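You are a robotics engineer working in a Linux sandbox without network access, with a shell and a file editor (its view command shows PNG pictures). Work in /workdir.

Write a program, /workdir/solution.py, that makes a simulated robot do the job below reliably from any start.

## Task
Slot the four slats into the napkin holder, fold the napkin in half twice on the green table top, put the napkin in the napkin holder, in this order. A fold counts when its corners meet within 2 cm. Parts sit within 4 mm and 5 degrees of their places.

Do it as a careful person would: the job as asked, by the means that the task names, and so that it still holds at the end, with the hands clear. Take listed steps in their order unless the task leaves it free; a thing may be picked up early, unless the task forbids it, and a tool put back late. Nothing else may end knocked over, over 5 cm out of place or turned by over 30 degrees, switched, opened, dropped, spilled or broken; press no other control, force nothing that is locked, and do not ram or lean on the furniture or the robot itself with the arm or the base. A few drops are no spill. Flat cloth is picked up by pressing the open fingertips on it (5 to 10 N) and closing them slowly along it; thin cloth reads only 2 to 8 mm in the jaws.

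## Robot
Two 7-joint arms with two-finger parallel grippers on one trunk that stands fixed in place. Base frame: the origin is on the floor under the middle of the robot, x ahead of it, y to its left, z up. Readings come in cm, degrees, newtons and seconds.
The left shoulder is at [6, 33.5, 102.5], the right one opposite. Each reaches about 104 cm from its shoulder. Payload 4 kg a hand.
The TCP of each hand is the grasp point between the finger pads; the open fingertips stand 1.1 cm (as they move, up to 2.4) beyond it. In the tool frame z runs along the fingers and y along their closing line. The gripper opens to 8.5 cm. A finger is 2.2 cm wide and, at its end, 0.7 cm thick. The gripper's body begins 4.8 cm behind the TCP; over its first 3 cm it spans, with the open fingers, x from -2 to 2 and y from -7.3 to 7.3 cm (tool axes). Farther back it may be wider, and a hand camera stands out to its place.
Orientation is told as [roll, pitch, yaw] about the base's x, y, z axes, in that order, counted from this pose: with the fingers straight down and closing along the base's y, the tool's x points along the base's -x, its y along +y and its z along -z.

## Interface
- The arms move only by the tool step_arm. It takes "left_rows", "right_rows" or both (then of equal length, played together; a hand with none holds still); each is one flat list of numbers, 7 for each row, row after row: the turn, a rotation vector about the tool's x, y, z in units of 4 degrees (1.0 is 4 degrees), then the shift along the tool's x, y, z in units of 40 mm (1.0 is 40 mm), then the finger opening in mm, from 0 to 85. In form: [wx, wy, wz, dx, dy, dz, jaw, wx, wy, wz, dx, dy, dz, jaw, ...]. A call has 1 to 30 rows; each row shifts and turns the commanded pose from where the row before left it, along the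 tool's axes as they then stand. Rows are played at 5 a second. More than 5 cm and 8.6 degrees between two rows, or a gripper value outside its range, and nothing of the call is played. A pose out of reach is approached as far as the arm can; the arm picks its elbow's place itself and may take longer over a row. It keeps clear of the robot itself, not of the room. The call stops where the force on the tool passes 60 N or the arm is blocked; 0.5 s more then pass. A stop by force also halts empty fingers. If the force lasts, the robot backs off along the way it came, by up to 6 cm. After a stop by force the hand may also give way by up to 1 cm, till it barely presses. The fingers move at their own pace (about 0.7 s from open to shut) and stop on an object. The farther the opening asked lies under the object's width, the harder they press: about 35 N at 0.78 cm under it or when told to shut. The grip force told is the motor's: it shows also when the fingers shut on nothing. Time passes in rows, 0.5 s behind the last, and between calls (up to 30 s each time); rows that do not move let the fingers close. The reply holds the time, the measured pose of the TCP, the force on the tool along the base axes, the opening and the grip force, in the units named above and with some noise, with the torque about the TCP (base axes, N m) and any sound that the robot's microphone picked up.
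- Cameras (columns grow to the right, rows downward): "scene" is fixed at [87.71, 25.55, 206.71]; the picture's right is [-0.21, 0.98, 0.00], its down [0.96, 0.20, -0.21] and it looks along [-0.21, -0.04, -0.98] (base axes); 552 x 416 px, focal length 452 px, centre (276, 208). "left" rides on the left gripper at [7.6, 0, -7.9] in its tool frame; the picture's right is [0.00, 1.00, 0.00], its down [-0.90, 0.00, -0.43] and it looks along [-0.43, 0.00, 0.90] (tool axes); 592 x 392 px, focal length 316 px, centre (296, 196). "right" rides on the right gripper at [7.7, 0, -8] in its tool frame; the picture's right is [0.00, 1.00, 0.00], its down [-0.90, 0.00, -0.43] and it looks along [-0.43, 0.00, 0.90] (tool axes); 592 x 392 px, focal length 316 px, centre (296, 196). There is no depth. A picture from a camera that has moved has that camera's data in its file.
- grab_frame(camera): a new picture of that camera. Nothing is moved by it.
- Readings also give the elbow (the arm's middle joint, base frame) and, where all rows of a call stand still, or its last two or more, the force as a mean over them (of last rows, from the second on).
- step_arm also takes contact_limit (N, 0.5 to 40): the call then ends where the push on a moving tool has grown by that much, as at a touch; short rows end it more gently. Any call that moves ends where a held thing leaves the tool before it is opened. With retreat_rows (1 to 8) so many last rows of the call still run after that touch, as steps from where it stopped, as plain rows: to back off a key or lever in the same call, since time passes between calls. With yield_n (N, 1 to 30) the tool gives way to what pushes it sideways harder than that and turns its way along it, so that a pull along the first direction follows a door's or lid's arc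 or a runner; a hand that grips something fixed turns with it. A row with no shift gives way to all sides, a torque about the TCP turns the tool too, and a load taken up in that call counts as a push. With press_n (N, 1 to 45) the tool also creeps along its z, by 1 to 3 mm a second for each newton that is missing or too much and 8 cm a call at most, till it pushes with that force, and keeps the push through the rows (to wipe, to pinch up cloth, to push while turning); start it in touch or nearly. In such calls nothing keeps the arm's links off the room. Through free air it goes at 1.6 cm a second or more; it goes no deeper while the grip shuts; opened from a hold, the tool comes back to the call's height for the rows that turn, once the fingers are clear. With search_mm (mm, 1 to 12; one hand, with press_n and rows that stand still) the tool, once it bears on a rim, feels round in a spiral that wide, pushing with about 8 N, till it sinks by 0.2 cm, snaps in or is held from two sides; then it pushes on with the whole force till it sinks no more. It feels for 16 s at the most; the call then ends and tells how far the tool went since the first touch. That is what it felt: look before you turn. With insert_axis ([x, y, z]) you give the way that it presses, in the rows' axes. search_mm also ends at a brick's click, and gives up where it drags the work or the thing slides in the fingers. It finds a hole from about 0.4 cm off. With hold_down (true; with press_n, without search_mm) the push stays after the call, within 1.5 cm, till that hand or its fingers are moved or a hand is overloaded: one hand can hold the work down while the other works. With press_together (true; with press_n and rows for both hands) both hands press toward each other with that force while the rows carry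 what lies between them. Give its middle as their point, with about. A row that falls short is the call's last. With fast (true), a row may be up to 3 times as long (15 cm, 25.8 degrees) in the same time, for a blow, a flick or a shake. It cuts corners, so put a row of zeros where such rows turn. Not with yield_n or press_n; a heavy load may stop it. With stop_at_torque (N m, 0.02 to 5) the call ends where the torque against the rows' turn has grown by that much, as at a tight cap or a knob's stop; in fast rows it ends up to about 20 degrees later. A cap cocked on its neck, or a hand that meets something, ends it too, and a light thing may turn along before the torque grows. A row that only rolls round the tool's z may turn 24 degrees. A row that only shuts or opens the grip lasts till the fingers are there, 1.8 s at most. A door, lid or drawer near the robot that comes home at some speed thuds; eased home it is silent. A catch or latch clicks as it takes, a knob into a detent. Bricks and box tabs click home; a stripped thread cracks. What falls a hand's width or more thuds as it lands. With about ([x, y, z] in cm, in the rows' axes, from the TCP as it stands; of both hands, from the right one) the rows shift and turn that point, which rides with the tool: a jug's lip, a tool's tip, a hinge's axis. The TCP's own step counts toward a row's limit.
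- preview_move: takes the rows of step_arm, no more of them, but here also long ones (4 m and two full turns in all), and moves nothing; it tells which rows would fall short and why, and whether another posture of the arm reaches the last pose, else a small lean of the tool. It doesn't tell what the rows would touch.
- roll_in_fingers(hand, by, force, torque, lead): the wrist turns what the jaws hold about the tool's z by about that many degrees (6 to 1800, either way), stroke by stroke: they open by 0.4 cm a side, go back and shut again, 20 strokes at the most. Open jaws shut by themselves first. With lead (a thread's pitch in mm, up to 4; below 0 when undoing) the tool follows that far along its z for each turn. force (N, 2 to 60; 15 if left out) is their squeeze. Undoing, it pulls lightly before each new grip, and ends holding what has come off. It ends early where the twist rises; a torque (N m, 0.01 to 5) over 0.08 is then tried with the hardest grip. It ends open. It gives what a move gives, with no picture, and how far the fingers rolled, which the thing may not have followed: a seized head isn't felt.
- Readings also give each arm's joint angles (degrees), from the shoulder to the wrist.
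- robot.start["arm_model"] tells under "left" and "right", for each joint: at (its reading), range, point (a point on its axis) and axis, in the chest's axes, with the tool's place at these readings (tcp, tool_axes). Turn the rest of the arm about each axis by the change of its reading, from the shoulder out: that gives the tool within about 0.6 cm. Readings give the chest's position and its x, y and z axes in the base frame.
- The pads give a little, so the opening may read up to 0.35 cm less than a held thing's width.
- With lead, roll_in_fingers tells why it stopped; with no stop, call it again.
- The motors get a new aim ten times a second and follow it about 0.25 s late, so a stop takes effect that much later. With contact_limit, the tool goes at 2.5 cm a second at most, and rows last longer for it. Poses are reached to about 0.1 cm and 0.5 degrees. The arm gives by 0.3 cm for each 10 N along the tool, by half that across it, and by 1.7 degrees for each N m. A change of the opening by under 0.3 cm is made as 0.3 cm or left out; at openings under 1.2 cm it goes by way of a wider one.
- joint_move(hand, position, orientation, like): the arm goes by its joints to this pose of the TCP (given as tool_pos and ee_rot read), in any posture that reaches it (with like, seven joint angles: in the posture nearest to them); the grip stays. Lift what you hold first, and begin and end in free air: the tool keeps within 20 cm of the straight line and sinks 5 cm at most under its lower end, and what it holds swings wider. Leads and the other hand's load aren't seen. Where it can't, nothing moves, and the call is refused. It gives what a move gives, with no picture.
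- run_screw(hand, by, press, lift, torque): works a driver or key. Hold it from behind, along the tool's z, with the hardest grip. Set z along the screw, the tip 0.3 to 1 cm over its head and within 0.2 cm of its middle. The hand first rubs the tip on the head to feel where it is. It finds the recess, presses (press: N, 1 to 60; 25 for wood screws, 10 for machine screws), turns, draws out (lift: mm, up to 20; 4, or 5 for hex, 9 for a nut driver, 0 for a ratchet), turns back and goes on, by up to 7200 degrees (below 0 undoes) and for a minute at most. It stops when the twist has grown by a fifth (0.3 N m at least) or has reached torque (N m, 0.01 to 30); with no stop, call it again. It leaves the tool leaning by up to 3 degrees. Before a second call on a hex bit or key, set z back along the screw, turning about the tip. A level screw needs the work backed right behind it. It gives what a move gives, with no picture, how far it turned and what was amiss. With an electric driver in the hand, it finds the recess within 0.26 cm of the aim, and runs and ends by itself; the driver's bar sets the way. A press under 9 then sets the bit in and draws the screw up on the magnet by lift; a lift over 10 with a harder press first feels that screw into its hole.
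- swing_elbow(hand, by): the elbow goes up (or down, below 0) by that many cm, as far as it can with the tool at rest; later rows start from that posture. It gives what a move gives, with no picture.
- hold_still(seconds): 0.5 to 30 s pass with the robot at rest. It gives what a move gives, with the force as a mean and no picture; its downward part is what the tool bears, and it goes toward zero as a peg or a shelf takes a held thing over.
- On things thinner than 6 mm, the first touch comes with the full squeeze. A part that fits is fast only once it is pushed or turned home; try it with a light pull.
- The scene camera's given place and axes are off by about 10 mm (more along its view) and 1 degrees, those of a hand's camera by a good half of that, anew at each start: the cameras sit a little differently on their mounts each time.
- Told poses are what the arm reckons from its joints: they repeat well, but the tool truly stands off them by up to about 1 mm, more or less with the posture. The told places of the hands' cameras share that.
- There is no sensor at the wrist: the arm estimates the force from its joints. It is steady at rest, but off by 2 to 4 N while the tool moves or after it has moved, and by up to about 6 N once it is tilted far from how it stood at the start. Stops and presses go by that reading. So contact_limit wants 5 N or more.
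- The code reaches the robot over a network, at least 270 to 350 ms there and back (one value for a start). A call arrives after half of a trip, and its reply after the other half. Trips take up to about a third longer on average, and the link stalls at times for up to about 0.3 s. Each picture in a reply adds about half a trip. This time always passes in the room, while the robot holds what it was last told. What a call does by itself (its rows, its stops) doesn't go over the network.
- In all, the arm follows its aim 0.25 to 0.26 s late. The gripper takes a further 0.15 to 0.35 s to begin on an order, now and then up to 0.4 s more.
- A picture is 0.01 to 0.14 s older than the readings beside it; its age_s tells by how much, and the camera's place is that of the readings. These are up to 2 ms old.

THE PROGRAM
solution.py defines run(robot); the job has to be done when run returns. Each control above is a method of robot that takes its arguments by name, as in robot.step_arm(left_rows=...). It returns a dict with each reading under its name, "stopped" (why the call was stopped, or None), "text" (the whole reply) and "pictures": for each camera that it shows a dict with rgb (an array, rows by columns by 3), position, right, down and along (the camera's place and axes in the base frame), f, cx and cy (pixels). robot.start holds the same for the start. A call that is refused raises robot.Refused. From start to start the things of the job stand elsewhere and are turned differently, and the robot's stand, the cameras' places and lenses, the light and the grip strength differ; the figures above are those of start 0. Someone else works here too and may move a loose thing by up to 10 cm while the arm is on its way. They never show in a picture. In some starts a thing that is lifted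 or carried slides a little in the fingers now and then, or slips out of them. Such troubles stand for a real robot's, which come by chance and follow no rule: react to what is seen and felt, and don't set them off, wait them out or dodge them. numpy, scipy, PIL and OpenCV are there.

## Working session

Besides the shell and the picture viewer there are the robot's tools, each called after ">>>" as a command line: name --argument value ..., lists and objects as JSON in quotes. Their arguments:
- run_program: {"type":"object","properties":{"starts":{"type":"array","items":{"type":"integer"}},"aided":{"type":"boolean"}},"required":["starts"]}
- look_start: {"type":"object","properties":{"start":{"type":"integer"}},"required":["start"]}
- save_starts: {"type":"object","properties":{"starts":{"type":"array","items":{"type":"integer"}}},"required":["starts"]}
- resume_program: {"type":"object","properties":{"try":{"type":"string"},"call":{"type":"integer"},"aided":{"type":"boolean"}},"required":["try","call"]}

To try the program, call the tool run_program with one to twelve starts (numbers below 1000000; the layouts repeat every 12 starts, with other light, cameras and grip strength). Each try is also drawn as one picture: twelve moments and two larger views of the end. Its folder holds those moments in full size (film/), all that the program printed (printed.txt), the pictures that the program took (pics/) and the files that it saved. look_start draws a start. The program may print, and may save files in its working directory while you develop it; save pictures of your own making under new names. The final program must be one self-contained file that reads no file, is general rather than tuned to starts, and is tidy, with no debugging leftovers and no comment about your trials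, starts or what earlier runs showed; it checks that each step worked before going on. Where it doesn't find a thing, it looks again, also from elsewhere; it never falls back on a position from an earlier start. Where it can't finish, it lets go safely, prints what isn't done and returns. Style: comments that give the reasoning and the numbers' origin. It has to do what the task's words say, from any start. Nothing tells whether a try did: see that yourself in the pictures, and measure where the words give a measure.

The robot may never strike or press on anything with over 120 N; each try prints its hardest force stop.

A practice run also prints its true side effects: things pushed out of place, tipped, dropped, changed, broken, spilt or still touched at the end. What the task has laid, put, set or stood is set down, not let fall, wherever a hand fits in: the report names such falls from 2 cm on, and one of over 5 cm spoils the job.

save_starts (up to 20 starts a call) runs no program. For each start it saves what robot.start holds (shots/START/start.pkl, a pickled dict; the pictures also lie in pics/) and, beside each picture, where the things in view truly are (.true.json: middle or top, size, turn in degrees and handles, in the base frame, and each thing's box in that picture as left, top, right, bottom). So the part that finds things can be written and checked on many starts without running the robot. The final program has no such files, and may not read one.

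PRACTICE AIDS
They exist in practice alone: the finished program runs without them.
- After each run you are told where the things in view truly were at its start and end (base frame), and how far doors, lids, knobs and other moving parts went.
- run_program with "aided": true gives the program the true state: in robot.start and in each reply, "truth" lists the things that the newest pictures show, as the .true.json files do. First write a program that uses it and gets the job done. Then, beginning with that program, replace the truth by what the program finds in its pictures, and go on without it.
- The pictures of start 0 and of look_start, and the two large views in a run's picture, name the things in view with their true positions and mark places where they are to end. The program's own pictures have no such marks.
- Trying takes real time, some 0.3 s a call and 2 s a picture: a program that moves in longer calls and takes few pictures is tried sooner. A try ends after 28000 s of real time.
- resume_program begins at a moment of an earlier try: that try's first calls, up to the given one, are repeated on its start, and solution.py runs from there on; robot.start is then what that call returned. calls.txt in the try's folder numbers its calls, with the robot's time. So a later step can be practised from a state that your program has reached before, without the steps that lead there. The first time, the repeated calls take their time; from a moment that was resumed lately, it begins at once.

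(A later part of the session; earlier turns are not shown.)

```bash
cd /workdir; cat src/a_head.py src/b_vision.py
```

```text
"""Slot four slats into the napkin holder, fold the napkin twice, lay it in the holder."""
import itertools
import math
import re

import cv2
import numpy as np
from scipy.spatial.transform import Rotation

HANDS = ("left", "right")
OTHER = {"left": "right", "right": "left"}
SIDE = {"left": 1, "right": -1}
UP = np.array([0.0, 0.0, 1.0])


class Mishap(Exception):
    """A step did not work; the program looks again and goes on from what it sees."""


class GiveUp(Exception):
    """The job cannot be finished."""


# ---------------------------------------------------------------- geometry

def unit(azimuth):
    a = math.radians(azimuth)
    return np.array([math.cos(a), math.sin(a), 0.0])


def azimuth_of(v):
    return math.degrees(math.atan2(v[1], v[0]))


def wrap(angle, period=360.0):
    return (angle + period / 2) % period - period / 2


def apart(a, b):
    """Distance seen from above."""
    return np.linalg.norm((np.asarray(a) - b)[..., :2], axis=-1)


def turn_by(rotvec):
    return cv2.Rodrigues(np.radians(np.array(rotvec, float)))[0]


def turn_z(angle):
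    return turn_by([0.0, 0.0, angle])


def join_axes(heading, lean_x=0.0, lean_y=0.0):
    """Tool axes with x towards the heading and the fingers leaning from straight down towards (lean_x, lean_y)."""
    return turn_by([lean_y, -lean_x, 0.0]) @ turn_z(heading) @ np.diag([1.0, -1.0, -1.0])


def split_axes(axes):
    """The inverse of join_axes."""
    d = axes[:, 2]
    lean = d[:2] / max(np.hypot(*d[:2]), 1e-9) * math.degrees(math.acos(np.clip(-d[2], -1, 1)))
    return np.r_[azimuth_of((turn_by([lean[1], -lean[0], 0]).T @ axes)[:, 0]), lean]


def tip_reach(opening):
    """How far the fingertips stand beyond the TCP: they swing on 5.75 cm links, from 1.1 (open) to 2.4 (shut)."""
    return math.sqrt(5.75 ** 2 - (opening / 2 - 0.55) ** 2) - 3.3


def gripper_points(opening):
    """Points on the outside of fingers, body and camera, in the tool's frame, for judging clearance."""
    y, tip = opening / 2, tip_reach(opening)
    profile = [(1.1, y, tip), (1.1, y + 0.75, tip), (1.1, y + 0.75, tip - 1.2), (1.1, y + 1.35, tip - 1.9),
               (1.35, y + 1.35, tip - 3.3), (1.35, y + 3.1, tip - 4.7), (2.0, 7.0, -6.0), (3.8, 4.0, -7.8)]
    rim = np.vstack([np.linspace(a, b, 4) for a, b in zip(profile, profile[1:])])
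    camera = np.mgrid[6:9.1:1.5, -4.5:4.6:1.5, -6.5:-6].reshape(3, -1).T
    return np.vstack([rim * [x, side, 1] for x in (-1, 0, 1) for side in (-1, 1)] + [camera])


# ---------------------------------------------------------------- arms

class Arms:
    """Turns tool poses (place, axes[, opening in cm]) into rows, and tells which poses are in reach."""
    UPPER_ARM, FOREARM, HAND = 42.08, 31.43, 30.95  # lengths between the joints of the arm model

    def __init__(self, robot):
        self.robot = robot
        self.reading = robot.start
        chest = np.array(robot.start["chest position"], float)
        self.shoulder = {h: chest + [6.0, SIDE[h] * 33.5, 0.0] for h in HANDS}
        self.jaw = {h: float(np.clip(robot.start[h + "_width"], 0, 8.5)) for h in HANDS}

    def call(self, control, **arguments):
        try:
            self.reading = getattr(self.robot, control)(**arguments)
        except self.robot.Refused as reason:
            raise Mishap(f"the robot refused a move: {reason}") from None

    def pose(self, hand):
        turn = Rotation.from_euler("xyz", self.reading[hand + "_ee_rot"], degrees=True).as_matrix()
        return np.array(self.reading[hand + "_tool_pos"], float), turn @ np.diag([-1.0, 1.0, -1.0])

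    def width(self, hand):
        return self.reading[hand + "_width"]

    def holds(self, hand):
        """Whether the shut fingers have something rigid between them."""
        return self.jaw[hand] == 0 and self.width(hand) > 0.45

    def posture(self, hand, place, axes):
        """Shoulder-to-wrist distance, the three wrist angles and the arm's azimuth, with the elbow up."""
        d = axes[:, 2]
        span = place - self.HAND * d - self.shoulder[hand]
        stretch = np.linalg.norm(span)
        cosine = (stretch ** 2 + self.FOREARM ** 2 - self.UPPER_ARM ** 2) / (2 * stretch * self.FOREARM)
        slope = math.asin(span[2] / stretch) - math.acos(max(-1.0, min(1.0, cosine)))
        azimuth = azimuth_of(span)
        forearm = unit(azimuth) * math.cos(slope) + UP * math.sin(slope)
        under = unit(azimuth) * math.sin(slope) - UP * math.cos(slope)
        bend = math.degrees(math.acos(max(-1.0, min(1.0, forearm @ d))))
        twist = math.degrees(math.atan2(unit(azimuth + 90) @ d, under @ d))
        roll = math.degrees(math.atan2(forearm @ axes[:, 1], forearm @ axes[:, 0]))
        return stretch, bend, twist, roll, azimuth

    def margin(self, hand, place, axes, *_):
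        """Room left to the nearest limit, roughly in cm; a nearly straight wrist counts as one, as it is singular."""
        stretch, bend, twist, roll, _ = self.posture(hand, place, axes)
        return min(73.4 - stretch, stretch - 26, (116 - bend) / 3, (bend - 18) / 3, (135 - abs(twist)) / 8,
                   (170 - abs(roll)) / 5)

    def angles(self, hand, place, axes):
        """Heading and lean, the heading unwound so that the last joint stays within its range on the way."""
        angles = split_axes(axes)
        *_, roll, azimuth = self.posture(hand, place, axes)
        angles[0] = azimuth + roll + wrap(angles[0] - azimuth - roll)
        return angles

    def between(self, hand, start, goal, share):
        a, b = self.angles(hand, *start[:2]), self.angles(hand, *goal[:2])
        return start[0] + (goal[0] - start[0]) * share, join_axes(*(a + (b - a) * share))

    def rows(self, ways, step):
        """Rows of at most `step` cm and 8 degrees that take the hands through their poses together."""
        state = {h: (*self.pose(h), self.jaw[h]) for h in ways}
        rows = {h: [] for h in ways}
        for k in range(max(map(len, ways.values()))):
            goals = {h: (*way[min(k, len(way) - 1)], state[h][2])[:3] for h, way in ways.items()}
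            count = 1
            for h, goal in goals.items():
                change = self.angles(h, *goal[:2]) - self.angles(h, *state[h][:2])
                count = max(count, math.ceil(np.linalg.norm(goal[0] - state[h][0]) / step - 0.02),
                            math.ceil((abs(change[0]) + np.hypot(*change[1:])) / 8 - 0.02))
            for h, goal in goals.items():
                poses = [self.between(h, state[h], goal, i / count) for i in range(count + 1)]
                for (place, axes), (next_place, next_axes) in zip(poses, poses[1:]):
                    turn = Rotation.from_matrix(axes.T @ next_axes).as_rotvec(degrees=True)
                    rows[h].append([*turn / 4, *(next_place - place) @ axes / 4, goal[2] * 10])
            state = goals
        return rows

    def play(self, rows, **options):
        """Returns whether all rows were played to their end."""
        first = 0
        while first < len(next(iter(rows.values()))):
            part = {h: r[first:first + 30] for h, r in rows.items()}
            flat = {h + "_rows": [float(x) for row in r for x in row] for h, r in part.items()}
            self.call("step_arm", **flat, **options)
            self.jaw.update({h: r[-1][6] / 10 for h, r in part.items()})
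            lost = re.search(r"row (\d+).*left the tool", self.reading["text"])
            if lost and all(r[int(lost[1]) - 1][6] > 0 for r in part.values()):
                first += int(lost[1])  # open fingers that only rested on the cloth have lost nothing
                continue
            if lost:
                self.settle(1.0)  # the fingers are still closing on nothing
            if self.reading["stopped"] or "out of reach" in self.reading["text"]:
                return False
            first += 30
        return True

    def follow(self, ways, step=4.0, **options):
        if min(self.margin(h, *pose) for h, way in ways.items() for pose in way) < -2:
            raise Mishap("a pose lies out of reach")
        return self.play(self.rows(ways, step), **options)

    def move(self, hand, *way, step=4.0, **options):
        return self.follow({hand: way}, step, **options)

    def grip(self, hands, *openings, **options):
        return self.play({h: [[0.0] * 6 + [w * 10] for w in openings] for h in hands}, **options)

    def settle(self, seconds=0.5):
        self.call("hold_still", seconds=seconds)

    def reset_posture(self, hand):
        """Rows let the elbow drift, and can even take the wrist through its straight position. In free air, this puts
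        the arm back into the posture that `margin` reckons with."""
        _, bend, _, roll, azimuth = self.posture(hand, *self.pose(hand))
        joints = self.reading[hand + "_joint angles"]
        if joints[5] < 0:
            self.call("joint_move", hand=hand, position=self.reading[hand + "_tool_pos"],
                      orientation=self.reading[hand + "_ee_rot"], like=[-azimuth, 25.0, 0.0, 90.0, 0.0, bend, -roll])
        elif abs(joints[4]) > 20:
            self.call("swing_elbow", hand=hand, by=15)

# ---------------------------------------------------------------- pictures

# The hand cameras' told place and axes (right, down, along) in the tool's frame.
CAMERA_PLACE = np.array([7.65, 0.0, -7.94])
CAMERA_AXES = np.array([[0, -0.9026, -0.4306], [1, 0, 0], [0, -0.4306, 0.9026]])
CUBE = np.array(list(itertools.product((-1.0, 1.0), repeat=3)))


def grow(mask, by):
    """Widens a mask by so many cells, or narrows it if `by` is negative."""
    disc = cv2.getStructuringElement(cv2.MORPH_ELLIPSE, (2 * abs(by) + 1,) * 2)
    return (cv2.dilate if by > 0 else cv2.erode)(mask.astype(np.uint8), disc) > 0


def patches(mask, least):
    """The connected patches of at least so many cells, the largest first."""
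    count, labels, stats, _ = cv2.connectedComponentsWithStats(mask.astype(np.uint8), connectivity=4)
    return [labels == i for i in sorted(range(1, count), key=lambda i: -stats[i, 4]) if stats[i, 4] >= least]


def rectangle(points):
    """Middle, sides and turn (within 45 degrees) of the smallest rectangle round the points, seen from above."""
    middle, sides, turn = cv2.minAreaRect(points[:, :2].astype(np.float32))
    if round((turn - wrap(turn, 90)) / 90) % 2:
        sides = sides[::-1]
    return np.r_[middle, points[0, 2]], np.array(sides), wrap(turn, 90)


class Camera:
    """What has been learnt of one camera: how it truly sits on its mount, and how it renders the table's green."""

    def __init__(self, off_cm, off_degrees):
        self.fix = np.zeros(6)
        self.spread = np.repeat([off_cm, off_degrees], 3)
        self.green = None


class View:
    """One picture, with its pixels sorted by colour."""

    def __init__(self, camera, picture):
        self.camera = camera
        self.told = (np.array(picture["position"], float),
                     np.array([picture["right"], picture["down"], picture["along"]], float).T)
        self.f, self.centre = picture["f"], np.array([picture["cx"], picture["cy"]]) - 0.5
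        self.rgb = np.asarray(picture["rgb"], np.float32)
        self.size = np.array(self.rgb.shape[1::-1])
        # log(R/G) and log(G/B), counted from those of the table, are free of shading and of the camera's cast.
        smooth = cv2.GaussianBlur(self.rgb, (0, 0), 0.7) + 4
        tint, bright = np.log(smooth[..., :2] / smooth[..., 1:]), smooth.max(2)
        if camera.green is None:
            lit = tint[(bright > 60) & (tint[..., 1] > 0.08)]
            greenness = lit[:, 1] - 3 * lit[:, 0]
            camera.green = np.median(lit[greenness > np.percentile(greenness, 90)], axis=0)
            for _ in range(3):
                camera.green = np.median(lit[np.linalg.norm(lit - camera.green, axis=1) < 0.07], axis=0)
        # The limits lie midway between the table (0, 0), wood (0.35, 0.15), slats (0.8, -0.1) and blue (-0.2, -0.6).
        a, b = np.moveaxis(tint - camera.green, 2, 0)
        self.red = (a - 0.45 * b > 0.45) & (bright > 25)
        pale = (bright > 232) & (a + b > 0.1) & (b > -0.01)  # wood so bright that its red is clipped
        self.wood = (pale | (a > 0.16) & (b > 0.7 * a - 0.24)) & ~self.red & (bright > 45)
        self.green = (np.abs(a) < 0.11) & (b > -0.09 + 0.7 * np.maximum(a, 0)) & ~pale & (bright > 35)
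        self.blue = (b < -0.38) & (a < 0.05) & (bright > 35)
        self.dark = (bright < 62) & ~self.red & ~self.green
        # The napkin's white has the tint of the robot's grey, but even in shadow it is 0.6 times as bright as the table.
        table = np.median(bright[self.green]) if self.green.any() else 255
        self.lit = bright > 0.6 * table
        self.cloth = (b < -0.11) & (a < 0.2) & self.lit | self.blue & (b < -0.45)

    def pose(self, fix=None):
        fix = self.camera.fix if fix is None else fix
        place, axes = self.told
        return place + axes @ fix[:3], axes @ turn_by(fix[3:])

    def tool(self):
        """The pose of the tool that carried the camera."""
        axes = self.told[1] @ CAMERA_AXES.T
        return self.told[0] - axes @ CAMERA_PLACE, axes

    def project(self, points, fix=None):
        place, axes = self.pose(fix)
        local = (points - place) @ axes
        return self.centre + self.f * local[..., :2] / np.maximum(local[..., 2:], 0.5)

    def on_level(self, pixels, z):
        """Where the rays of these pixels meet the height z."""
        place, axes = self.pose()
        pixels = np.asarray(pixels, float)
        rays = np.concatenate([(pixels - self.centre) / self.f, np.ones(pixels.shape[:-1] + (1,))], -1) @ axes.T
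        return place + rays * (z - place[2]) / np.minimum(rays[..., 2:], -0.05)

    def at(self, mask, pixels, outside=False):
        cell = np.rint(pixels).astype(int)
        inside = ((cell >= 0) & (cell < self.size)).all(-1)
        cell = np.clip(cell, 0, self.size - 1)
        return np.where(inside, mask[cell[..., 1], cell[..., 0]], outside)

    def shows(self, mask, points, outside=False):
        return self.at(mask, self.project(points), outside)

    def span(self, z):
        """Pixels to a cm at that height, straight under the camera."""
        return self.f / (self.pose()[0][2] - z)

    def without_specks(self, mask, z):
        """Leaves out what is under 0.5 cm wide."""
        radius = int(0.25 * self.span(z))
        return grow(grow(mask, -radius), radius)

    def cover(self, things):
        """The pixels that these things take up."""
        mask = np.zeros(self.rgb.shape[:2], np.uint8)
        for thing in things:
            for middle, half in thing.boxes:
                corners = np.clip(self.project(thing.world(middle + CUBE * half)), -4000, 4000)
                cv2.fillConvexPoly(mask, cv2.convexHull(np.rint(corners * 8).astype(np.int32)), 1, shift=3)
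        return mask > 0

    def table_top(self):
        """The pixels of the table and of what lies on it: the hull of the large green patches."""
< truncated lines 324-371 >
...nts = np.concatenate(rows, axis=1)
        pixels, along, outward = view.project(self.world(points))
        normals = (along - pixels)[:, ::-1] * [1, -1]
        normals /= np.linalg.norm(normals, axis=1, keepdims=True) + 1e-9
        normals *= np.sign(((outward - pixels) * normals).sum(1))[:, None]
        keep = ((pixels > 5) & (pixels < view.size - 6)).all(1)
        if len(self.boxes) > 1:
            keep &= ~view.at(view.cover([self]), pixels + 2.5 * normals)
        return points[0, keep], pixels[keep], normals[keep]


class Slat(Thing):
    """Axes: along its length, through its faces, across its width. Sizes as measured in calibrated pictures."""
    boxes = np.array([([0, 0, 0], [9.65, 0.45, 2.0])])
    body = np.mgrid[-9.4:9.5:0.94, -0.25:0.3:0.5, -1.8:1.9:0.9].reshape(3, -1).T
    weight, shading = 0.2, 1

    @staticmethod
    def colours(view):
        return view.red, ~view.red & ~view.dark

    def flipped(self, along, across):
        """The same slat with its axes named the other way round (signs of 1 or -1)."""
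        return Slat(self.place, self.axes * [along, along * across, across])

    def lowest(self):
        return self.world(CUBE * self.boxes[0, 1])[:, 2].min()


class Holder(Thing):
    """Its origin is the middle of the base's top. Sizes as measured in calibrated pictures: a base of 24 x 24 x 1 cm,
    and posts 3.2 cm high, each a core with two outer cheeks and an inner pillar, between which the slots lie."""
    POST = 3.2
    SLOT_LINE, SLOT_END = 10.45, 9.75
    boxes = np.array([([0, 0, -0.5], [12, 12, 0.5])] + [
        ([sx * x, sy * y, 1.6], [a, b, 1.6]) for sx, sy in CUBE[::2, :2]
        for x, y, a, b in ((10.78, 10.78, 1.03, 1.03), (11.46, 9.4, 0.35, 0.35), (9.4, 11.46, 0.35, 0.35),
                           (9.45, 9.45, 0.4, 0.4))])
    weight, shading = 0.05, 1

    @staticmethod
    def colours(view):
        return view.wood | view.red, ~view.wood & ~view.red & ~view.dark

    def slot(self, k):
        """A slat seated in side k."""
        return Slat(self.world(unit(90 * k) * self.SLOT_LINE + 2.0 * UP), self.axes @ turn_z(90 * k + 90))

    def filled(self, sides):
        """The holder with slats in these sides."""
        slats = [(self.local(self.slot(k).place), np.abs(turn_z(90 * k + 90) @ Slat.boxes[0, 1])) for k in sides]
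        return Holder(self.place, self.axes, [*Holder.boxes, *slats])


class OpenFingers(Thing):
    """The straight edges of the two pads at full opening, in the tool's frame, short of their rounded corners.
    They move with the camera, so the arm's own errors don't enter and they weigh much more than the holder."""
    weight, shading = 2.0, 0

    @staticmethod
    def colours(view):
        return ~view.green & ~view.wood & ~view.red, view.green

    def edges(self, eye):
        for side in (1, -1):
            yield from np.array([([-1.02, 4.25, -1.2], [-1.02, 4.25, 0.4], [-1, -1, 0]),
                                 ([-0.55, 4.25, 0.91], [0.55, 4.25, 0.91], [0, -1, 1]),
                                 ([1.1, 4.94, 0.1], [1.1, 4.94, 0.55], [1, 1, 0]),
                                 ([1.0, 4.45, 0.79], [1.0, 4.8, 0.79], [1, 0, 1])]) * [1, side, 1]


class Rim(Thing):
    """The table's edge that faces the robot: x runs into the table, y along the edge."""
    weight, shading = 0.05, 0

    @staticmethod
    def colours(view):
        return view.green, view.wood

    def edges(self, eye):
        yield np.array([[0, -40.0, 0], [0, 40, 0], [-1, 0, 0]])


def find_edges(view, thing, reach, hidden):
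    """Looks along each normal of the outline, up to `reach` pixels, for the change from the thing's colour to the
    background's. Returns the points that have one, their normals, where it lies, and how many points were in view."""
    points, pixels, normals = thing.outline(view)
    if hidden is not None:
        clear = ~view.at(hidden, pixels - 3 * normals) & ~view.at(hidden, pixels + 3 * normals)
        points, pixels, normals = points[clear], pixels[clear], normals[clear]
    steps = np.arange(-reach - 3, reach + 3.5)
    inside, outside = (view.at(m, pixels[:, None] + steps[:, None] * normals[:, None]) for m in thing.colours(view))
    crossing = inside[:, 1:-5] & inside[:, 2:-4] & outside[:, 5:-1] & outside[:, 6:]
    found = crossing.any(1)
    offset = steps[3:-3][np.where(crossing, np.abs(steps[3:-3]), np.inf).argmin(1)][found]
    pixels, normals = pixels[found], normals[found]
    # To a fraction of a pixel: add up how much of the inner colour the blurred pixels hold. For coloured things only
    # the hue counts, as their side faces and shadows change the brightness right at the edge.
    for _ in range(3 if found.any() else 0):
        line = pixels[:, None] + (offset[:, None] + np.arange(-3.5, 3.6, 0.5))[..., None] * normals[:, None]
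        colour = cv2.remap(view.rgb, line.astype(np.float32), None, cv2.INTER_LINEAR, borderMode=cv2.BORDER_REPLICATE)
        inner, outer = colour[:, :3].mean(1), colour[:, -3:].mean(1)
        grey = (inner + outer) / (np.linalg.norm(inner + outer, axis=1, keepdims=True) + 1e-6)
        axis = inner - outer - thing.shading * grey * ((inner - outer) * grey).sum(1, keepdims=True)
        share = ((colour - outer[:, None]) * axis[:, None]).sum(2) / (((inner - outer) * axis).sum(1)[:, None] + 1e-6)
        offset = offset + np.clip(0.5 * share[:, 3:-3].sum(1) - 2.25, -1.5, 1.5)
    return points[found], normals, (pixels * normals).sum(1) + offset, len(points)


def fit(thing, views, freedom, reaches=(12, 8, 5, 3, 2, 2), cameras=(), known=(), hidden=None):
    """Moves the thing till its silhouette lies on the edges seen (robust least squares). `freedom` is how far off it
    may be, in cm and degrees along and about its own axes. The mounts of `cameras` are fitted along with it, helped
    by `known`, pairs of a view and a thing whose place is certain."""
    spread = np.concatenate([freedom] + [camera.spread for camera in cameras])
    free = np.flatnonzero(spread)
    x = np.concatenate([np.zeros(6)] + [camera.fix for camera in cameras])
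    sights = [(view, None) for view in views] + list(known)

    def misfit(x):
        moved, fixes = thing.moved(x), dict(zip(cameras, x[6:].reshape(-1, 6)))
        return [(view.project((other or moved).world(points), fixes.get(view.camera)) * normals).sum(1) - edge
                for (view, other), (points, normals, edge, _) in zip(sights, matches)]

    for reach in reaches:
        matches = [find_edges(view, other or thing.moved(x), reach, hidden) for view, other in sights]
        trust = np.concatenate([np.full(len(m[0]), (other or thing).weight) for m, (_, other) in zip(matches, sights)])
        for _ in range(2):
            error = np.concatenate(misfit(x))
            slope = np.array([np.concatenate(misfit(x + 0.01 * np.eye(len(x))[i])) - error for i in free]).T / 0.01
            weight = trust / (1 + (error / (0.3 * reach)) ** 2)
            x[free] -= np.linalg.solve(slope.T @ (slope * weight[:, None]) + np.diag(spread[free] ** -2.0),
                                       slope.T @ (weight * error) + x[free] / spread[free] ** 2)
        for camera, fix in zip(cameras, x[6:].reshape(-1, 6)):
            camera.fix = fix.copy()
    fitted = thing.moved(x)
    fitted.support = np.array([(np.abs(e) < 1.5).sum() / max(m[3], 20) for e, m in zip(misfit(x), matches)])
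    return fitted


def find_holder(view, level, level_doubt=0.0, last=None):
    """The holder, as the square of wood on the table, or None. `level` is the height of its base's top, if doubtful
    to be corrected from its size in the picture; its sides keep the numbers that they had in `last`."""
    eye, span = view.pose()[0], view.span(level)
    # Gaps of up to 1.6 cm are closed, and what is under 5 cm wide, like a slat that touches it, is cut off.
    gap, spur = int(0.8 * span), int(2.5 * span)
    wood = grow(grow(grow((view.wood | view.red) & view.table_top(), gap), -gap - spur), spur)
    for patch in patches(wood, 200 * span ** 2):
        middle, sides, turn = rectangle(view.on_level(np.argwhere(patch)[:, ::-1], level))
        if level_doubt:
            middle = eye + (middle - eye) * np.clip(24.3 / sides.mean(), 0.7, 1.4)
        if last:
            turn += 90 * round((azimuth_of(last.axes[:, 0]) - turn) / 90)
        holder = fit(Holder(middle, turn_z(turn), last and last.boxes), [view], [2, 2, level_doubt, 0, 0, 5],
                     (20, 12, 8, 5, 3, 2, 2))
        if holder.support[0] > 0.5:
            return holder
    return None


def filled_share(slat, views):
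    """How much of the slat's body falls on red, or where the fingers or the picture's border hide it."""
    return np.mean([view.shows(view.red | view.dark, slat.world(Slat.body), True) for view in views])


def longest_bar(cells):
    """Middle and direction of the straight bar that holds most of the cells, or None; by lines through random pairs."""
    best = 100, None, None
    for a, b in np.random.default_rng(0).choice(cells, (600, 2)) if len(cells) > 200 else []:
        if np.linalg.norm(a - b) > 9:
            along = (b - a) / np.linalg.norm(b - a)
            where = (cells - a) @ along
            near = ((cells - a) ** 2).sum(1) - where ** 2 < 0.7 ** 2
            count = np.minimum(np.unique(np.floor(where[near]), return_counts=True)[1], 12).sum()
            best = max(best, (count, a, along), key=lambda entry: entry[0])
    _, middle, along = best
    if middle is None:
        return None
    for _ in range(4):
        bar = ((cells - middle) ** 2).sum(1) - ((cells - middle) @ along) ** 2 < 2.3 ** 2
        middle = cells[bar].mean(0)
        along = np.linalg.eigh(np.cov(cells[bar].T))[1][:, 2]
    return middle + along * np.percentile((cells[bar] - middle) @ along, [1, 99]).mean(), along, bar


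def slat_in_bar(middle, along, views, level, others):
    """The slat whose outline fits the pictures best, tried at all rolls, or None. Slats that touch merge into one thick
    bar, so where less than half of the outline is found it is tried beside and under the bar's middle too."""
    def merit(slat):
        possible = slat.lowest() > level - 0.6 and all(
            (other.distance(slat.world(Slat.body)) < 0).mean() < 0.1 for other in others)
        return slat.support.mean() + filled_share(slat, views) if possible else 0.0

    aside = unit(azimuth_of(along) + 90)
    upright, tries = np.c_[along, aside, np.cross(along, aside)], []
    for down, side in itertools.product((0, 1.5), (0, -1.5, 1.5)):
        for roll in np.arange(0, 180, 22.5):
            slat = Slat(middle + aside * side - UP * down, upright @ turn_by([roll, 0, 0]))
            slat.place[2] += max(0.0, level - slat.lowest())
            tries.append(fit(slat, views, [1.5, 1, 1, 15, 5, 5], (14, 9, 5, 3, 2)))
        slat = max(tries, key=merit)
        if merit(slat) > 1.5:
            break
    # The roll is what the pictures tell least well, and a slat seldom rests a few degrees off its edge or face.
    roll = wrap(math.degrees(math.atan2(*slat.axes[2, 1:])), 90)
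    square = fit(slat.moved([0, 0, 0, -roll, 0, 0]), views, [1, 1, 1, 0, 2, 2], (5, 3, 2))
    if merit(square) > merit(slat) - (0.3 if abs(roll) < 18 else 0.1):
        slat = square
    return slat if merit(slat) > 1.2 and filled_share(slat, views) > 0.8 else None


def find_slats(views, spot, level, seated):
    """The loose slats round a spot, however they lie. Space is carved down to what is red in all views, and slats are
    the straight bars in it."""
    cells = spot * [1, 1, 0] + np.mgrid[-17:17:0.4, -17:17:0.4, level + 0.4:level + 10:0.4].reshape(3, -1).T
    for view in views:
        cells = cells[view.shows(view.red | view.dark, cells, True)]
    cells = cells[np.sum([view.shows(view.red, cells) for view in views], axis=0) >= len(views) - 1]
    for slat in seated:
        cells = cells[slat.distance(cells) > 0.8]
    slats = []
    for _ in range(7):
        bar = longest_bar(cells)
        if not bar:
            break
        slat = slat_in_bar(*bar[:2], views, level, slats + seated)
        slats += [slat] if slat else []
        cells = cells[slat.distance(cells) > 1.2 if slat else ~bar[2]]

    def own_red(slat):
        others = [other for other in slats + seated if other is not slat]
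        return max(v.shows(v.red & ~grow(v.cover(others), 2), slat.world(Slat.body)).mean() for v in views)

    # The images of different slats can add up to a ghost above or between them, which has no red of its own.
    while ghosts := [slat for slat in slats if own_red(slat) < 0.15]:
        slats.remove(min(ghosts, key=lambda slat: own_red(slat) + 0.2 * slat.support.mean()))
    return slats


class Outline:
    """The napkin as it lies, in the rim's frame. Its corners run near left, near right, far right, far left."""

    def __init__(self, points):
        self.middle, self.sides, self.turn = rectangle(points)
        self.corners = np.array([points[np.argmax(points @ unit(self.turn + a))] for a in (135, -135, -45, 45)])
        self.fullness = cv2.contourArea(points[:, :2].astype(np.float32)) / self.sides.prod()


def cloth_points(view, rim, height=0.0):
    """The border of the napkin's pixels, cast on the table, or None if there are none."""
    span, blue = view.span(rim.place[2]), grow(grow(view.blue, -1), 1)
    # No part of the check lies more than 2.5 cm from a blue square.
    near_blue = cv2.distanceTransform((~blue).astype(np.uint8), cv2.DIST_L2, 5) < 2.8 * span
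    mask = grow(grow(grow(view.cloth, 1), -3), 2) & near_blue
    patch = max(patches(mask, 12 * span ** 2), key=lambda p: (p & blue).sum(), default=None)
    if patch is None:
        return None
    border = max(cv2.findContours(patch.astype(np.uint8), cv2.RETR_EXTERNAL, cv2.CHAIN_APPROX_NONE)[0], key=len)[:, 0]
    return rim.local(view.on_level(border, rim.place[2] + height)) * [1, 1, 0]


def cloth_corner(view, rim, expected, outward):
    """The corner of the cloth on the table that points `outward` (signs along x and y), within 4 cm of where it is
    expected, or None. Close under the hand the cloth is too dim for its tint to tell, so all counts as cloth that is
    not table, lit wood or the shut fingers."""
    fingers = Thing(*view.tool(), [([0, 0, 0], [1.3, 1.5, 2.5]), ([0, 0, -3.6], [1.5, 4, 2])])
    x, y = np.mgrid[-4:4:0.1, -4:4:0.1]
    cells = expected * [1, 1, 0] + np.dstack([x, y, 0.1 + 0 * x])
    cloth = view.shows(~view.green & ~(view.wood & view.lit) & ~view.cover([fingers]), rim.world(cells))
    found = patches(grow(grow(cloth & (cells[..., 0] > 0.7), -3), 5) & cloth, 150)
    if not found:
        return None
    # Where two layers lie a little apart, the two directions find one corner each.
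    cells = cells[found[0]]
    corner = np.mean([cells[np.argmax(cells[:, :2] @ (outward * w))] for w in np.array([(1, 0.45), (0.45, 1)])], axis=0)
    return corner * [1, 1, 0] if np.abs(corner - expected)[:2].max() < 3.6 else None
```

```bash
cd /workdir; sed -n 118,175p src/b_vision.py; cat src/c_bench.py
```

```text
        return mask > 0

    def table_top(self):
        """The pixels of the table and of what lies on it: the hull of the large green patches."""
        green = patches(grow(self.green, -2), 1200)
        mask = np.zeros(self.rgb.shape[:2], np.uint8)
        if green:
            cv2.fillConvexPoly(mask, cv2.convexHull(np.argwhere(np.any(green, axis=0))[:, ::-1].astype(np.int32)), 1)
        return mask > 0


class Thing:
    """A rigid thing made of boxes, each a (middle, half sizes) in the thing's own frame."""
    boxes = ()

    def __init__(self, place, axes, boxes=None):
        self.place, self.axes = np.array(place, float), axes
        self.boxes = self.boxes if boxes is None else np.array(boxes, float)
        self.support = None  # set by fit: for each view, the share of the outline found where it should be

    def world(self, points):
        return self.place + np.asarray(points) @ self.axes.T

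    def local(self, points):
        return (points - self.place) @ self.axes

    def moved(self, change):
        return type(self)(self.world(change[:3]), self.axes @ turn_by(change[3:6]), self.boxes)

    def distance(self, points):
        excess = np.abs(self.local(points)[..., None, :] - self.boxes[:, 0]) - self.boxes[:, 1]
        return (np.linalg.norm(np.maximum(excess, 0), axis=-1) + np.minimum(excess.max(-1), 0)).min(-1)

    def edges(self, eye):
        """(start, end, outward) of each edge between a face that the eye sees and one that it doesn't."""
        for middle, half in self.boxes:
            facing = np.array([eye - middle < -half, eye - middle > half])
            for (k, i, j), si, sj in itertools.product(((0, 1, 2), (1, 2, 0), (2, 0, 1)), (0, 1), (0, 1)):
                if facing[si, i] != facing[sj, j]:
                    out = np.zeros(3)
                    out[[i, j]] = 2 * si - 1, 2 * sj - 1
                    along = np.eye(3)[k] * (half[k] - 0.2)  # corners are blurred
                    yield middle + out * half - along, middle + out * half + along, out

    def outline(self, view):
        """Points of the silhouette, their pixels and the outward normals there."""
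        rows = []
        for start, end, out in self.edges(self.local(view.pose()[0])):
            length = np.linalg.norm(end - start)
            points = np.linspace(start, end, max(4, int(length / 0.4)))
            rows.append([points, points + 0.05 * (end - start) / length, points + 0.05 * out])
        points = np.concatenate(rows, axis=1)
        pixels, along, outward = view.project(self.world(points))
        normals = (along - pixels)[:, ::-1] * [1, -1]
        normals /= np.linalg.norm(normals, axis=1, keepdims=True) + 1e-9
        normals *= np.sign(((outward - pixels) * normals).sum(1))[:, None]
        keep = ((pixels > 5) & (pixels < view.size - 6)).all(1)
        if len(self.boxes) > 1:

# ---------------------------------------------------------------- the workplace

class Bench:
    """The robot at the table: moving about, looking, and what is known of table and holder."""

    def __init__(self, robot):
        self.robot, self.arms = robot, Arms(robot)
        # The mounts' errors as the robot's description gives them.
        self.cameras = {"scene": Camera(1.2, 1.0), "left": Camera(0.5, 0.6), "right": Camera(0.5, 0.6)}
        self.table = self.holder = None
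        self.seated = []  # the holder's sides that have their slat
        self.cloth = None  # points of the table that the napkin covered at the start

    @property
    def level(self):
        """The height of the table top, 1 cm under the holder's floor."""
        return self.holder.place[2] - 1.0

    def go(self, ways, step=4.0):
        """A move through free air."""
        if not self.arms.follow(ways, step):
            raise Mishap("a move was cut short")

    def rest(self, *hands):
        """Before the shoulder and outward: clear of the table, the other arm and the scene camera's view."""
        arms = self.arms
        for hand in hands:
            place = arms.shoulder[hand] + [33, 22 * SIDE[hand], -3]
            if np.linalg.norm(arms.pose(hand)[0] - place) > 3:
                arms.move(hand, (place, join_axes(50 * SIDE[hand]), 0 if arms.holds(hand) else 8.5))
                arms.reset_posture(hand)
            if np.linalg.norm(arms.pose(hand)[0] - place) > 3:
                self.go({hand: [(place, join_axes(50 * SIDE[hand]))]})

    def rise(self, hands, by, opening=None):
        """Lifts the hands, drawing each towards its shoulder as far as the arm needs for that."""
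        arms, ways = self.arms, {}
        for hand in hands:
            place, axes = arms.pose(hand)
            inward = unit(azimuth_of(arms.shoulder[hand] - place))
            goals = [place + UP * by + inward * d for d in range(8)]
            goal = next((p for p in goals if arms.margin(hand, p, axes) > 0), goals[0])
            ways[hand] = [(goal, axes, arms.jaw[hand] if opening is None else opening)]
        arms.play(arms.rows(ways, 2.0))

    def let_go(self):
        """The last resort: shut hands go straight down till they touch, and open there. Low hands then come up."""
        arms = self.arms
        shut = {hand: arms.pose(hand) for hand in HANDS if arms.jaw[hand] == 0}
        if shut:
            ways = {hand: [(np.r_[place[:2], self.level + 3.2], axes)] for hand, (place, axes) in shut.items()}
            arms.play(arms.rows(ways, 1.0), contact_limit=8)
            arms.grip(shut, *[max(map(arms.width, shut)) + 1.5] * 4)
        low = [hand for hand in HANDS if self.table and arms.pose(hand)[0][2] < self.level + 11]
        if low:
            self.rise(low, 10)

    def look(self, camera):
        if camera != "scene":
            self.arms.settle()
        return View(self.cameras[camera], self.robot.grab_frame(camera=camera)["pictures"][camera])

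    def look_at(self, hand, target, distance, slant=(0, 0), heading=None):
        """A picture of the target, with the line of sight leaning by `slant`, or as near to that as the arm reaches."""
        arms = self.arms
        outward = azimuth_of(target - arms.shoulder[hand])
        now = arms.angles(hand, *arms.pose(hand))[0]
        best = math.inf, None
        for extra, turn in itertools.product(range(-20, 61, 4), outward + np.arange(-150, 151, 15)):
            turn = turn if heading is None else heading
            sight = join_axes(turn, *(slant + unit(outward)[:2] * extra))
            axes = np.c_[sight[:, 1], -sight[:, 0], sight[:, 2]] @ CAMERA_AXES.T
            place = target - sight[:, 2] * distance - axes @ CAMERA_PLACE
            # With the fingers near upright, the wrist stays well bent on the way from one view to the next.
            cost = abs(extra) + 0.5 * np.hypot(*split_axes(axes)[1:]) + 0.02 * abs(turn - now)
            if cost < best[0] and arms.margin(hand, place, axes) > 1.5 and place[2] > self.level + 13:
                best = cost, (place, axes, 8.5)
        if best[1]:
            self.rest(OTHER[hand])
            self.go({hand: [best[1]]})
            return self.look(hand)
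        raise Mishap("a place cannot be looked at")

    def nearer_hand(self, target):
        return min(HANDS, key=lambda h: apart(target, self.arms.shoulder[h]))

    def sweep(self):
        """Pictures of the whole table, for as long as they are asked for: the scene camera's with both arms out of its
        way, then the hand cameras'. From 48 cm one takes in 60 x 90 cm."""
        self.rest(*HANDS)
        yield self.look("scene")
        for aside in (0, 30, -30):
            target = self.table.world([20 - self.table.boxes[0, 1, 0], aside, 0])
            yield self.look_at(self.nearer_hand(target), target, 48)

    def search_holder(self):
        """The scene camera first, then the hand cameras from high up along the table."""
        self.rest(*HANDS)
        # Before anything is measured, the holder is taken to be at desk height, and its size tells the rest.
        level, doubt = (self.holder.place[2], 0.0) if self.table else (75.0, 4.0)
        for hand, ahead, aside in ((None, 0, 0), ("right", 65, 25), ("left", 65, -10), ("left", 65, 20)):
            if hand:
                self.go({hand: [(self.arms.shoulder[hand] + [ahead - 25, aside, 12], join_axes(0, 40), 8.5)]})
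            holder = find_holder(self.look(hand or "scene"), level, doubt, self.holder)
            self.rest(*HANDS)
            if holder:
                self.holder = holder
                return
        raise GiveUp("the napkin holder is not to be seen")

    def calibrate(self):
        """Finds the holder, the table's height and the three cameras' true mounts in one fit. Each hand sees the
        holder with four turns of the wrist, which tells a fault of the mount from one in the holder's place."""
        for _ in range(4):
            self.search_holder()
            views = []
            for hand in ("right", "left"):
                outward = azimuth_of(self.holder.place - self.arms.shoulder[hand])
                for turn, distance in ((-130, 40), (-50, 33), (30, 42), (110, 33)):
                    views.append(self.look_at(hand, self.holder.place, distance, heading=outward + turn * SIDE[hand]))
                    self.holder = find_holder(views[-1], self.holder.place[2], 2.0, self.holder) or self.holder
            for camera in self.cameras.values():
                camera.fix = np.zeros(6)
            holder = fit(self.holder, views, [2, 2, 2, 0, 0, 3], (30, 22, 14, 10, 6, 4, 3, 2, 2),
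                         [self.cameras[h] for h in HANDS], [(view, OpenFingers(*view.tool())) for view in views])
            self.rest(*HANDS)
            scene = self.look("scene")
            seen = fit(holder, [scene], np.zeros(6), (16, 12, 8, 5, 3, 2), [self.cameras["scene"]])
            # The arms' own errors set a view off by up to 2 pixels; more than 4 mean that the holder was moved.
            singly = [fit(holder, [view], [0.2, 0.2, 0.2, 0, 0, 0.3], (4, 3, 2)) for view in views]
            if min(h.support[0] for h in singly + [seen]) > 0.4:
                self.holder = holder
                middle, sides, turn = rectangle(scene.on_level(np.argwhere(grow(scene.table_top(), 2))[:, ::-1], self.level))
                self.table = Thing(middle, turn_z(turn), [([0, 0, -1.5], [*sides / 2, 1.5])])
                cells = self.table_cells(0.0, pitch=1.0)
                self.cloth = cells[scene.shows(grow(grow(scene.blue, 6), -4), cells)]
                return
        raise GiveUp("the pictures of the holder do not agree")

    def table_cells(self, height, border=0.0, pitch=0.5):
        """A grid over the table, at that height above it."""
        a, b = self.table.boxes[0, 1, :2] + border
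        x, y = np.mgrid[-a:a:pitch, -b:b:pitch]
        return self.table.world(np.dstack([x, y, np.full(x.shape, height)]))

    def inside_rim(self, points):
        """How far the points lie from the table's nearest edge."""
        return (self.table.boxes[0, 1, :2] - np.abs(self.table.local(points)[..., :2])).min(-1)

    def taken_places(self):
        """Points of all that is wooden or red on the table; its own wooden edge shows up to 2.5 cm inside the rim."""
        cells, scene = self.table_cells(1.0), self.look("scene")
        taken = scene.shows(grow(grow(scene.wood | scene.red, -1), 1), cells) & (self.inside_rim(cells) > 2.5)
        return np.vstack([cells[taken], self.holder.world(np.mgrid[-12:13:2, -12:13:2, 0:1].reshape(3, -1).T)])

    def inspect_holder(self, hand=None):
        """Measures the holder from above and tells which of its sides have a slat seated. Returns the view."""
        for _ in range(3):
            view = self.look_at(hand or self.nearer_hand(self.holder.place), self.holder.place, 36)
            holder = fit(self.holder, [view], [1, 1, 0, 0, 0, 3])
            if holder.support[0] < 0.6:
                holder = find_holder(view, self.holder.place[2], last=self.holder)
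            if not holder:
                self.search_holder()
                continue
            moved = apart(holder.place, self.holder.place)
            # Seen from the holder's middle, a slat that stands 0.4 cm high shows 1 pixel further out.
            slats = [fit(holder.slot(k), [view], [0.05, 0.03, 0.03, 0, 0, 0], (3, 2)) for k in range(4)]
            self.seated = [k for k in range(4) if slats[k].support[0] > 0.38 and filled_share(slats[k], [view]) > 0.75]
            self.holder = fit(holder.filled(self.seated), [view], [0.3, 0.3, 0, 0, 0, 1], (4, 3, 2))
            if moved < 4:
                return view
        raise Mishap("the holder could not be measured")
```

```bash
cd /workdir; sed -n 1,230p src/d_slats.py
```

```text
# ---------------------------------------------------------------- slats

class Grip:
    """The tool's pose in the frame of a slat."""

    def __init__(self, place, axes):
        self.place, self.axes = np.array(place, float), axes

    @classmethod
    def by_faces(cls, tilt, higher=0.0):
        """From the top edge, the fingers leaning along the slat. They go as deep as the links behind the pads, which
        flare 3.2 cm from the tips, allow between slats. The place along the slat leaves its far end 0.7 cm inside the
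        picture, whose border is 6.4 degrees ahead of the fingers; near 32 degrees that is the slat's middle."""
        c, s = math.cos(math.radians(tilt)), math.sin(math.radians(tilt))
        height = 2.42 * c + 1.1 * s - (3.2 * c - 0.25 * s) + higher
        axes = join_axes(0, tilt)
        camera = axes @ CAMERA_PLACE
        sight = camera[0] + (camera[2] + height) * math.tan(math.radians(tilt + 5))
        return cls([max(-4.0, 9.65 + 0.7 - sight), 0.0, 2.0 + height], axes)

    @classmethod
    def by_edges(cls, tilt):
        """For a slat that lies on its face: near one end, leaving the middle to the other hand, with the fingertips
        0.2 cm above the underside so as not to catch what it lies on."""
        axes = turn_by([-90, 0, 0]) @ join_axes(0, tilt)
        lowest = axes @ [-1.1 * (tilt > 0), 0, tip_reach(4.0)]
        return cls(np.array([5.5, -0.45 + 0.2, 0.0]) - lowest * [0.5, 1, 0], axes)

    @classmethod
    def between(cls, tool, slat):
        return cls(slat.local(tool[0]), slat.axes.T @ tool[1])

    def tool(self, slat, *opening):
        return (slat.world(self.place), slat.axes @ self.axes, *opening)

    def slat(self, tool):
        axes = tool[1] @ self.axes.T
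        return Slat(tool[0] - axes @ self.place, axes)


def raised(slat, by, direction=UP):
    return Slat(slat.place + direction * by, slat.axes)


class Slatting:
    """Brings the slats into the holder, one at a time, each time starting from what is seen."""
    TILTS = sorted(range(8, 54, 2), key=lambda tilt: abs(tilt - 31))
    # The height of a carried slat over the table. If it slides till it hangs by the pads' corners, one end sinks by
    # 4.5 cm; it then still clears the seated slats.
    CARRY = 10.0

    def __init__(self, bench):
        self.bench, self.arms = bench, bench.arms
        self.grips = {}  # how each hand last took a slat
        self.blocked = []  # places of the tool that it was kept from by something unseen
        self.mishaps = 0

    def run(self):
        bench, hand, reason = self.bench, None, "the slats do not stay in the holder"
        for _ in range(30):
            try:
                view = bench.inspect_holder(hand)
                if bench.seated and not self.within_reach(bench.holder, 0.8):
                    hand = self.fetch_holder()
                elif len(bench.seated) < 4:
                    hand = self.next_slat(view)
                else:
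                    return
            except Mishap as mishap:
                hand, reason, self.mishaps = None, mishap, self.mishaps + 1
                self.let_go()
        raise GiveUp(reason)

    # -- finding

    def loose_spots(self, views):
        """Places with red that is not a seated slat, those nearest the holder first, as they may be in the way;
        those on the rim last, where dark wood can look red. Seen edge-on from afar, a slat shows 4 square cm of it."""
        bench = self.bench
        cells, seated = bench.table_cells(2.0, 1.0), [bench.holder.slot(k) for k in bench.seated]
        red = np.any([view.shows(view.without_specks(view.red, bench.level) & ~grow(view.cover(seated), 3), cells)
                      for view in views], axis=0)
        spots = [rectangle(cells[patch & red])[0] for patch in patches(grow(red, 5), 1) if (patch & red).sum() > 15]
        return sorted(spots, key=lambda spot: (bench.inside_rim(spot) < 2, apart(spot, bench.holder.place)))

    def racks(self, views):
        """What is wooden on the table besides the holder, as plain blocks. They are 0.4 cm lower than the rack's teeth,
        so that a slat lying on those stays in the fingers' reach."""
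        bench = self.bench
        cells = bench.table_cells(0.4, -2.0)
        wood = np.any([view.shows(view.without_specks(view.wood, bench.level), cells) for view in views], axis=0)
        wood &= np.all([view.shows(view.wood | view.red | view.dark, cells) for view in views], axis=0)
        wood &= bench.holder.distance(cells) > 4
        blocks = [rectangle(cells[patch & wood]) for patch in patches(grow(wood, 6), 1) if (patch & wood).sum() > 100]
        return [Thing(middle, turn_z(turn), [([0, 0, 0], [*sides / 2 + 0.3, 1.0])]) for middle, sides, turn in blocks]

    def next_slat(self, holder_view):
        bench = self.bench
        overviews = itertools.chain([[holder_view, bench.look("scene")]], ([view] for view in bench.sweep()))
        for attempt, overview in enumerate(overviews):
            for spot in self.loose_spots(overview):
                hand = bench.nearer_hand(spot)
                # From above and from either side; from other sides if what was seen before may have misled.
                ahead = azimuth_of(spot - self.arms.shoulder[hand]) + (0, 25, -25)[(attempt + self.mishaps) % 3]
                slants = [unit(ahead + turn)[:2] * lean for turn, lean in ((65, 38), (-65, 38), (0, 0))]
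                views = [bench.look_at(hand, spot, 31, slant) for slant in slants]
                slats = find_slats(views, spot, bench.level, [bench.holder.slot(k) for k in bench.seated])
                if slats:
                    return self.handle(slats, [bench.holder] + self.racks(views))
        raise Mishap("a slat is missing")

    # -- planning

    def reaches(self, hand, grip, slat, back=UP, spare=0.8):
        return all(self.arms.margin(hand, *grip.tool(raised(slat, by, back))) > spare for by in (0, 6.5))

    def clearance(self, points, others):
        return min(points[:, 2].min() - self.bench.level, *(thing.distance(points).min() for thing in others))

    def room_for(self, grip, slat, opening, back, others):
        """Whether the open hand can come in along `back`, and the slat be lifted, without touching anything."""
        place, axes = grip.tool(slat)
        points = place + gripper_points(opening) @ axes.T
        return (all(self.clearance(points + back * by, others) > 0.12 for by in (0, 1.5, 3, 5))
                and all(self.clearance(raised(slat, by).world(Slat.body), others) > -0.35 for by in (1, 2)))

    def seats(self, hand, grip, slot, spare=0.8):
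        """Whether the hand reaches the slot, also with the slat pitched as it goes in."""
        return (self.reaches(hand, grip, slot, UP, spare)
                and self.reaches(hand, grip, raised(slot.moved([0, 0, 0, 0, -7, 0]), 3), 0 * UP, spare))

    def slots_for(self, hand, grip):
        """The empty sides, each with its direction, in which this hand can seat a slat held that way."""
        bench = self.bench
        return [(k, way) for k in range(4) for way in (1, -1)
                if k not in bench.seated and self.seats(hand, grip, bench.holder.slot(k).flipped(way, 1))]

    def face_grips(self, slat, higher=0.0):
        """(hand, grip, slat) for each way in which a hand reaches a slat that stands on its edge, the best first."""
        ways = [(hand, Grip.by_faces(tilt, higher), slat.flipped(way, 1))
                for tilt, hand, way in itertools.product(self.TILTS, HANDS, (1, -1))]
        return [way for way in ways if slat.axes[2, 2] > 0.75 and self.reaches(*way, slat.axes[:, 2])]

    def within_reach(self, holder, spare):
        """Whether each empty side can be filled, and the hands need not lean onto the slats to lay the napkin in,
        which they would from 86 cm on."""
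        ways = list(itertools.product(HANDS, map(Grip.by_faces, self.TILTS[::3]), (1, -1)))
        return max(apart(holder.place, shoulder) for shoulder in self.arms.shoulder.values()) < 87 - spare and all(
            any(self.seats(hand, grip, holder.slot(k).flipped(way, 1), spare) for hand, grip, way in ways)
            for k in range(4) if k not in self.bench.seated)

    def free_places(self):
        """Upright poses that leave room for the hand, far enough inside the rim for a slat to topple. Bare table comes
        first, as a slat may wrinkle the napkin, and then nearness to the holder. None runs along the napkin's edge."""
        bench = self.bench
        taken, middles = bench.taken_places()[::3], bench.table_cells(2.0, -6.0, 2.5).reshape(-1, 3)
        slats = [Slat(middle, turn_z(turn)) for middle in middles for turn in range(10, 180, 20)
                 if max(apart(middle, shoulder) for shoulder in self.arms.shoulder.values()) < 95]
        slats = [slat for slat in slats if bench.inside_rim(slat.world(CUBE * Slat.boxes[0, 1])).min() > 5
                 and slat.distance(taken).min() > 5.5]
        slats.sort(key=lambda slat: ((slat.distance(bench.cloth) < 1).any(), apart(slat.place, bench.holder.place)))
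        return [slat.flipped(way, 1) for slat in slats for way in (1, -1)]

    def relay_places(self):
        """The free places from which a hand can take a slat on to an empty side, with some reach to spare."""
        takers = [(hand, grip) for grip in map(Grip.by_faces, self.TILTS[::3]) for hand in HANDS
                  if self.slots_for(hand, grip)]
        return [place for place in self.free_places() if any(
            self.reaches(hand, grip, place.flipped(way, 1), UP, 1.6) for hand, grip in takers for way in (1, -1))]

    def handle(self, slats, obstacles):
        """Takes one of the slats a step on: into a side, to where the other hand reaches it, or back on its edge.
        Returns the hand that is left over the holder, if any."""
        bench = self.bench
        slats = [s.flipped(1, 1 if s.axes[2, 2] > 0 else -1) for s in slats]
        # Whatever lies on top goes first; of a row, the one that is nearest the robot.
        slats.sort(key=lambda s: (-round(s.place[2] - bench.level - 2.6), s.place[0]))
        jobs = [(s, obstacles + [o for o in slats if o is not s]) for s in slats]
        # A grip 1 cm higher keeps the fingertips above a slat that has fallen onto the rack.
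        holds = self.holds(jobs, 0.0) or self.holds(jobs, 1.0)
        for hand, grip, source in holds:
            # If the last slat in the rack is out of reach, the first one draws the rack nearer while it still can.
            if self.in_rack(source) and not all(map(self.face_grips, filter(self.in_rack, slats))):
                inward = unit(azimuth_of(self.arms.shoulder[hand] - source.place))
                return self.drag(hand, grip, [source, raised(source, 2.2, inward)])
            sides = self.slots_for(hand, grip)
            if sides:
                self.seat(hand, self.take(hand, grip, source, 2.0), *sides[0])
                return hand
        places = self.relay_places()
        for (hand, grip, source), place in itertools.product(holds, places):
            if self.reaches(hand, grip, place):
                return self.stand(hand, self.take(hand, grip, source, 2.0), place)
        for slat, others in jobs:
            plan = self.edge_grip(slat, others)
            if plan:
                return self.turn_up(*plan, places)
        for slat, others in jobs:
            if not self.in_rack(slat):
                return self.shift(slat, others)
        raise Mishap("a slat in the rack cannot be taken")

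    def in_rack(self, slat):
        """The rack's floor is 0.5 cm high."""
        return slat.axes[2, 2] > 0.98 and 0.25 < slat.place[2] - 2.0 - self.bench.level < 0.8

    def holds(self, jobs, higher):
        return [(hand, grip, source) for slat, others in jobs for hand, grip, source in self.face_grips(slat, higher)
                if self.room_for(grip, source, 2.0, slat.axes[:, 2], others)]

    def edge_grip(self, slat, others):
        if abs(slat.axes[2, 1]) < 0.55:
            return None
        for tilt, opening, way, hand in itertools.product((0, 10, 20, 30), (5.6, 4.7), (1, -1), HANDS):
            grip, source = Grip.by_edges(tilt), slat.flipped(way, way if slat.axes[2, 1] > 0 else -way)
            if (self.reaches(hand, grip, source) and self.room_for(grip, source, opening, source.axes[:, 1], others)
                    and all(apart(grip.tool(source)[0], place) > 2 for place in self.blocked)):
                return hand, grip, source, opening
        return None

    # -- doing

    def close_on(self, hand, grip, slat, opening, freedom):
        """Comes over the slat, measures it once more from there, and grips it. Returns the grip as it came out."""
        bench, arms = self.bench, self.arms
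        back = slat.axes[:, 1 if opening > 3 else 2]
        bench.go({hand: [grip.tool(raised(slat, 6.5, back), 6.5)]})
        view = bench.look(hand)
        slat = fit(slat, [view], freedom, (10, 6, 4, 3, 2))
```

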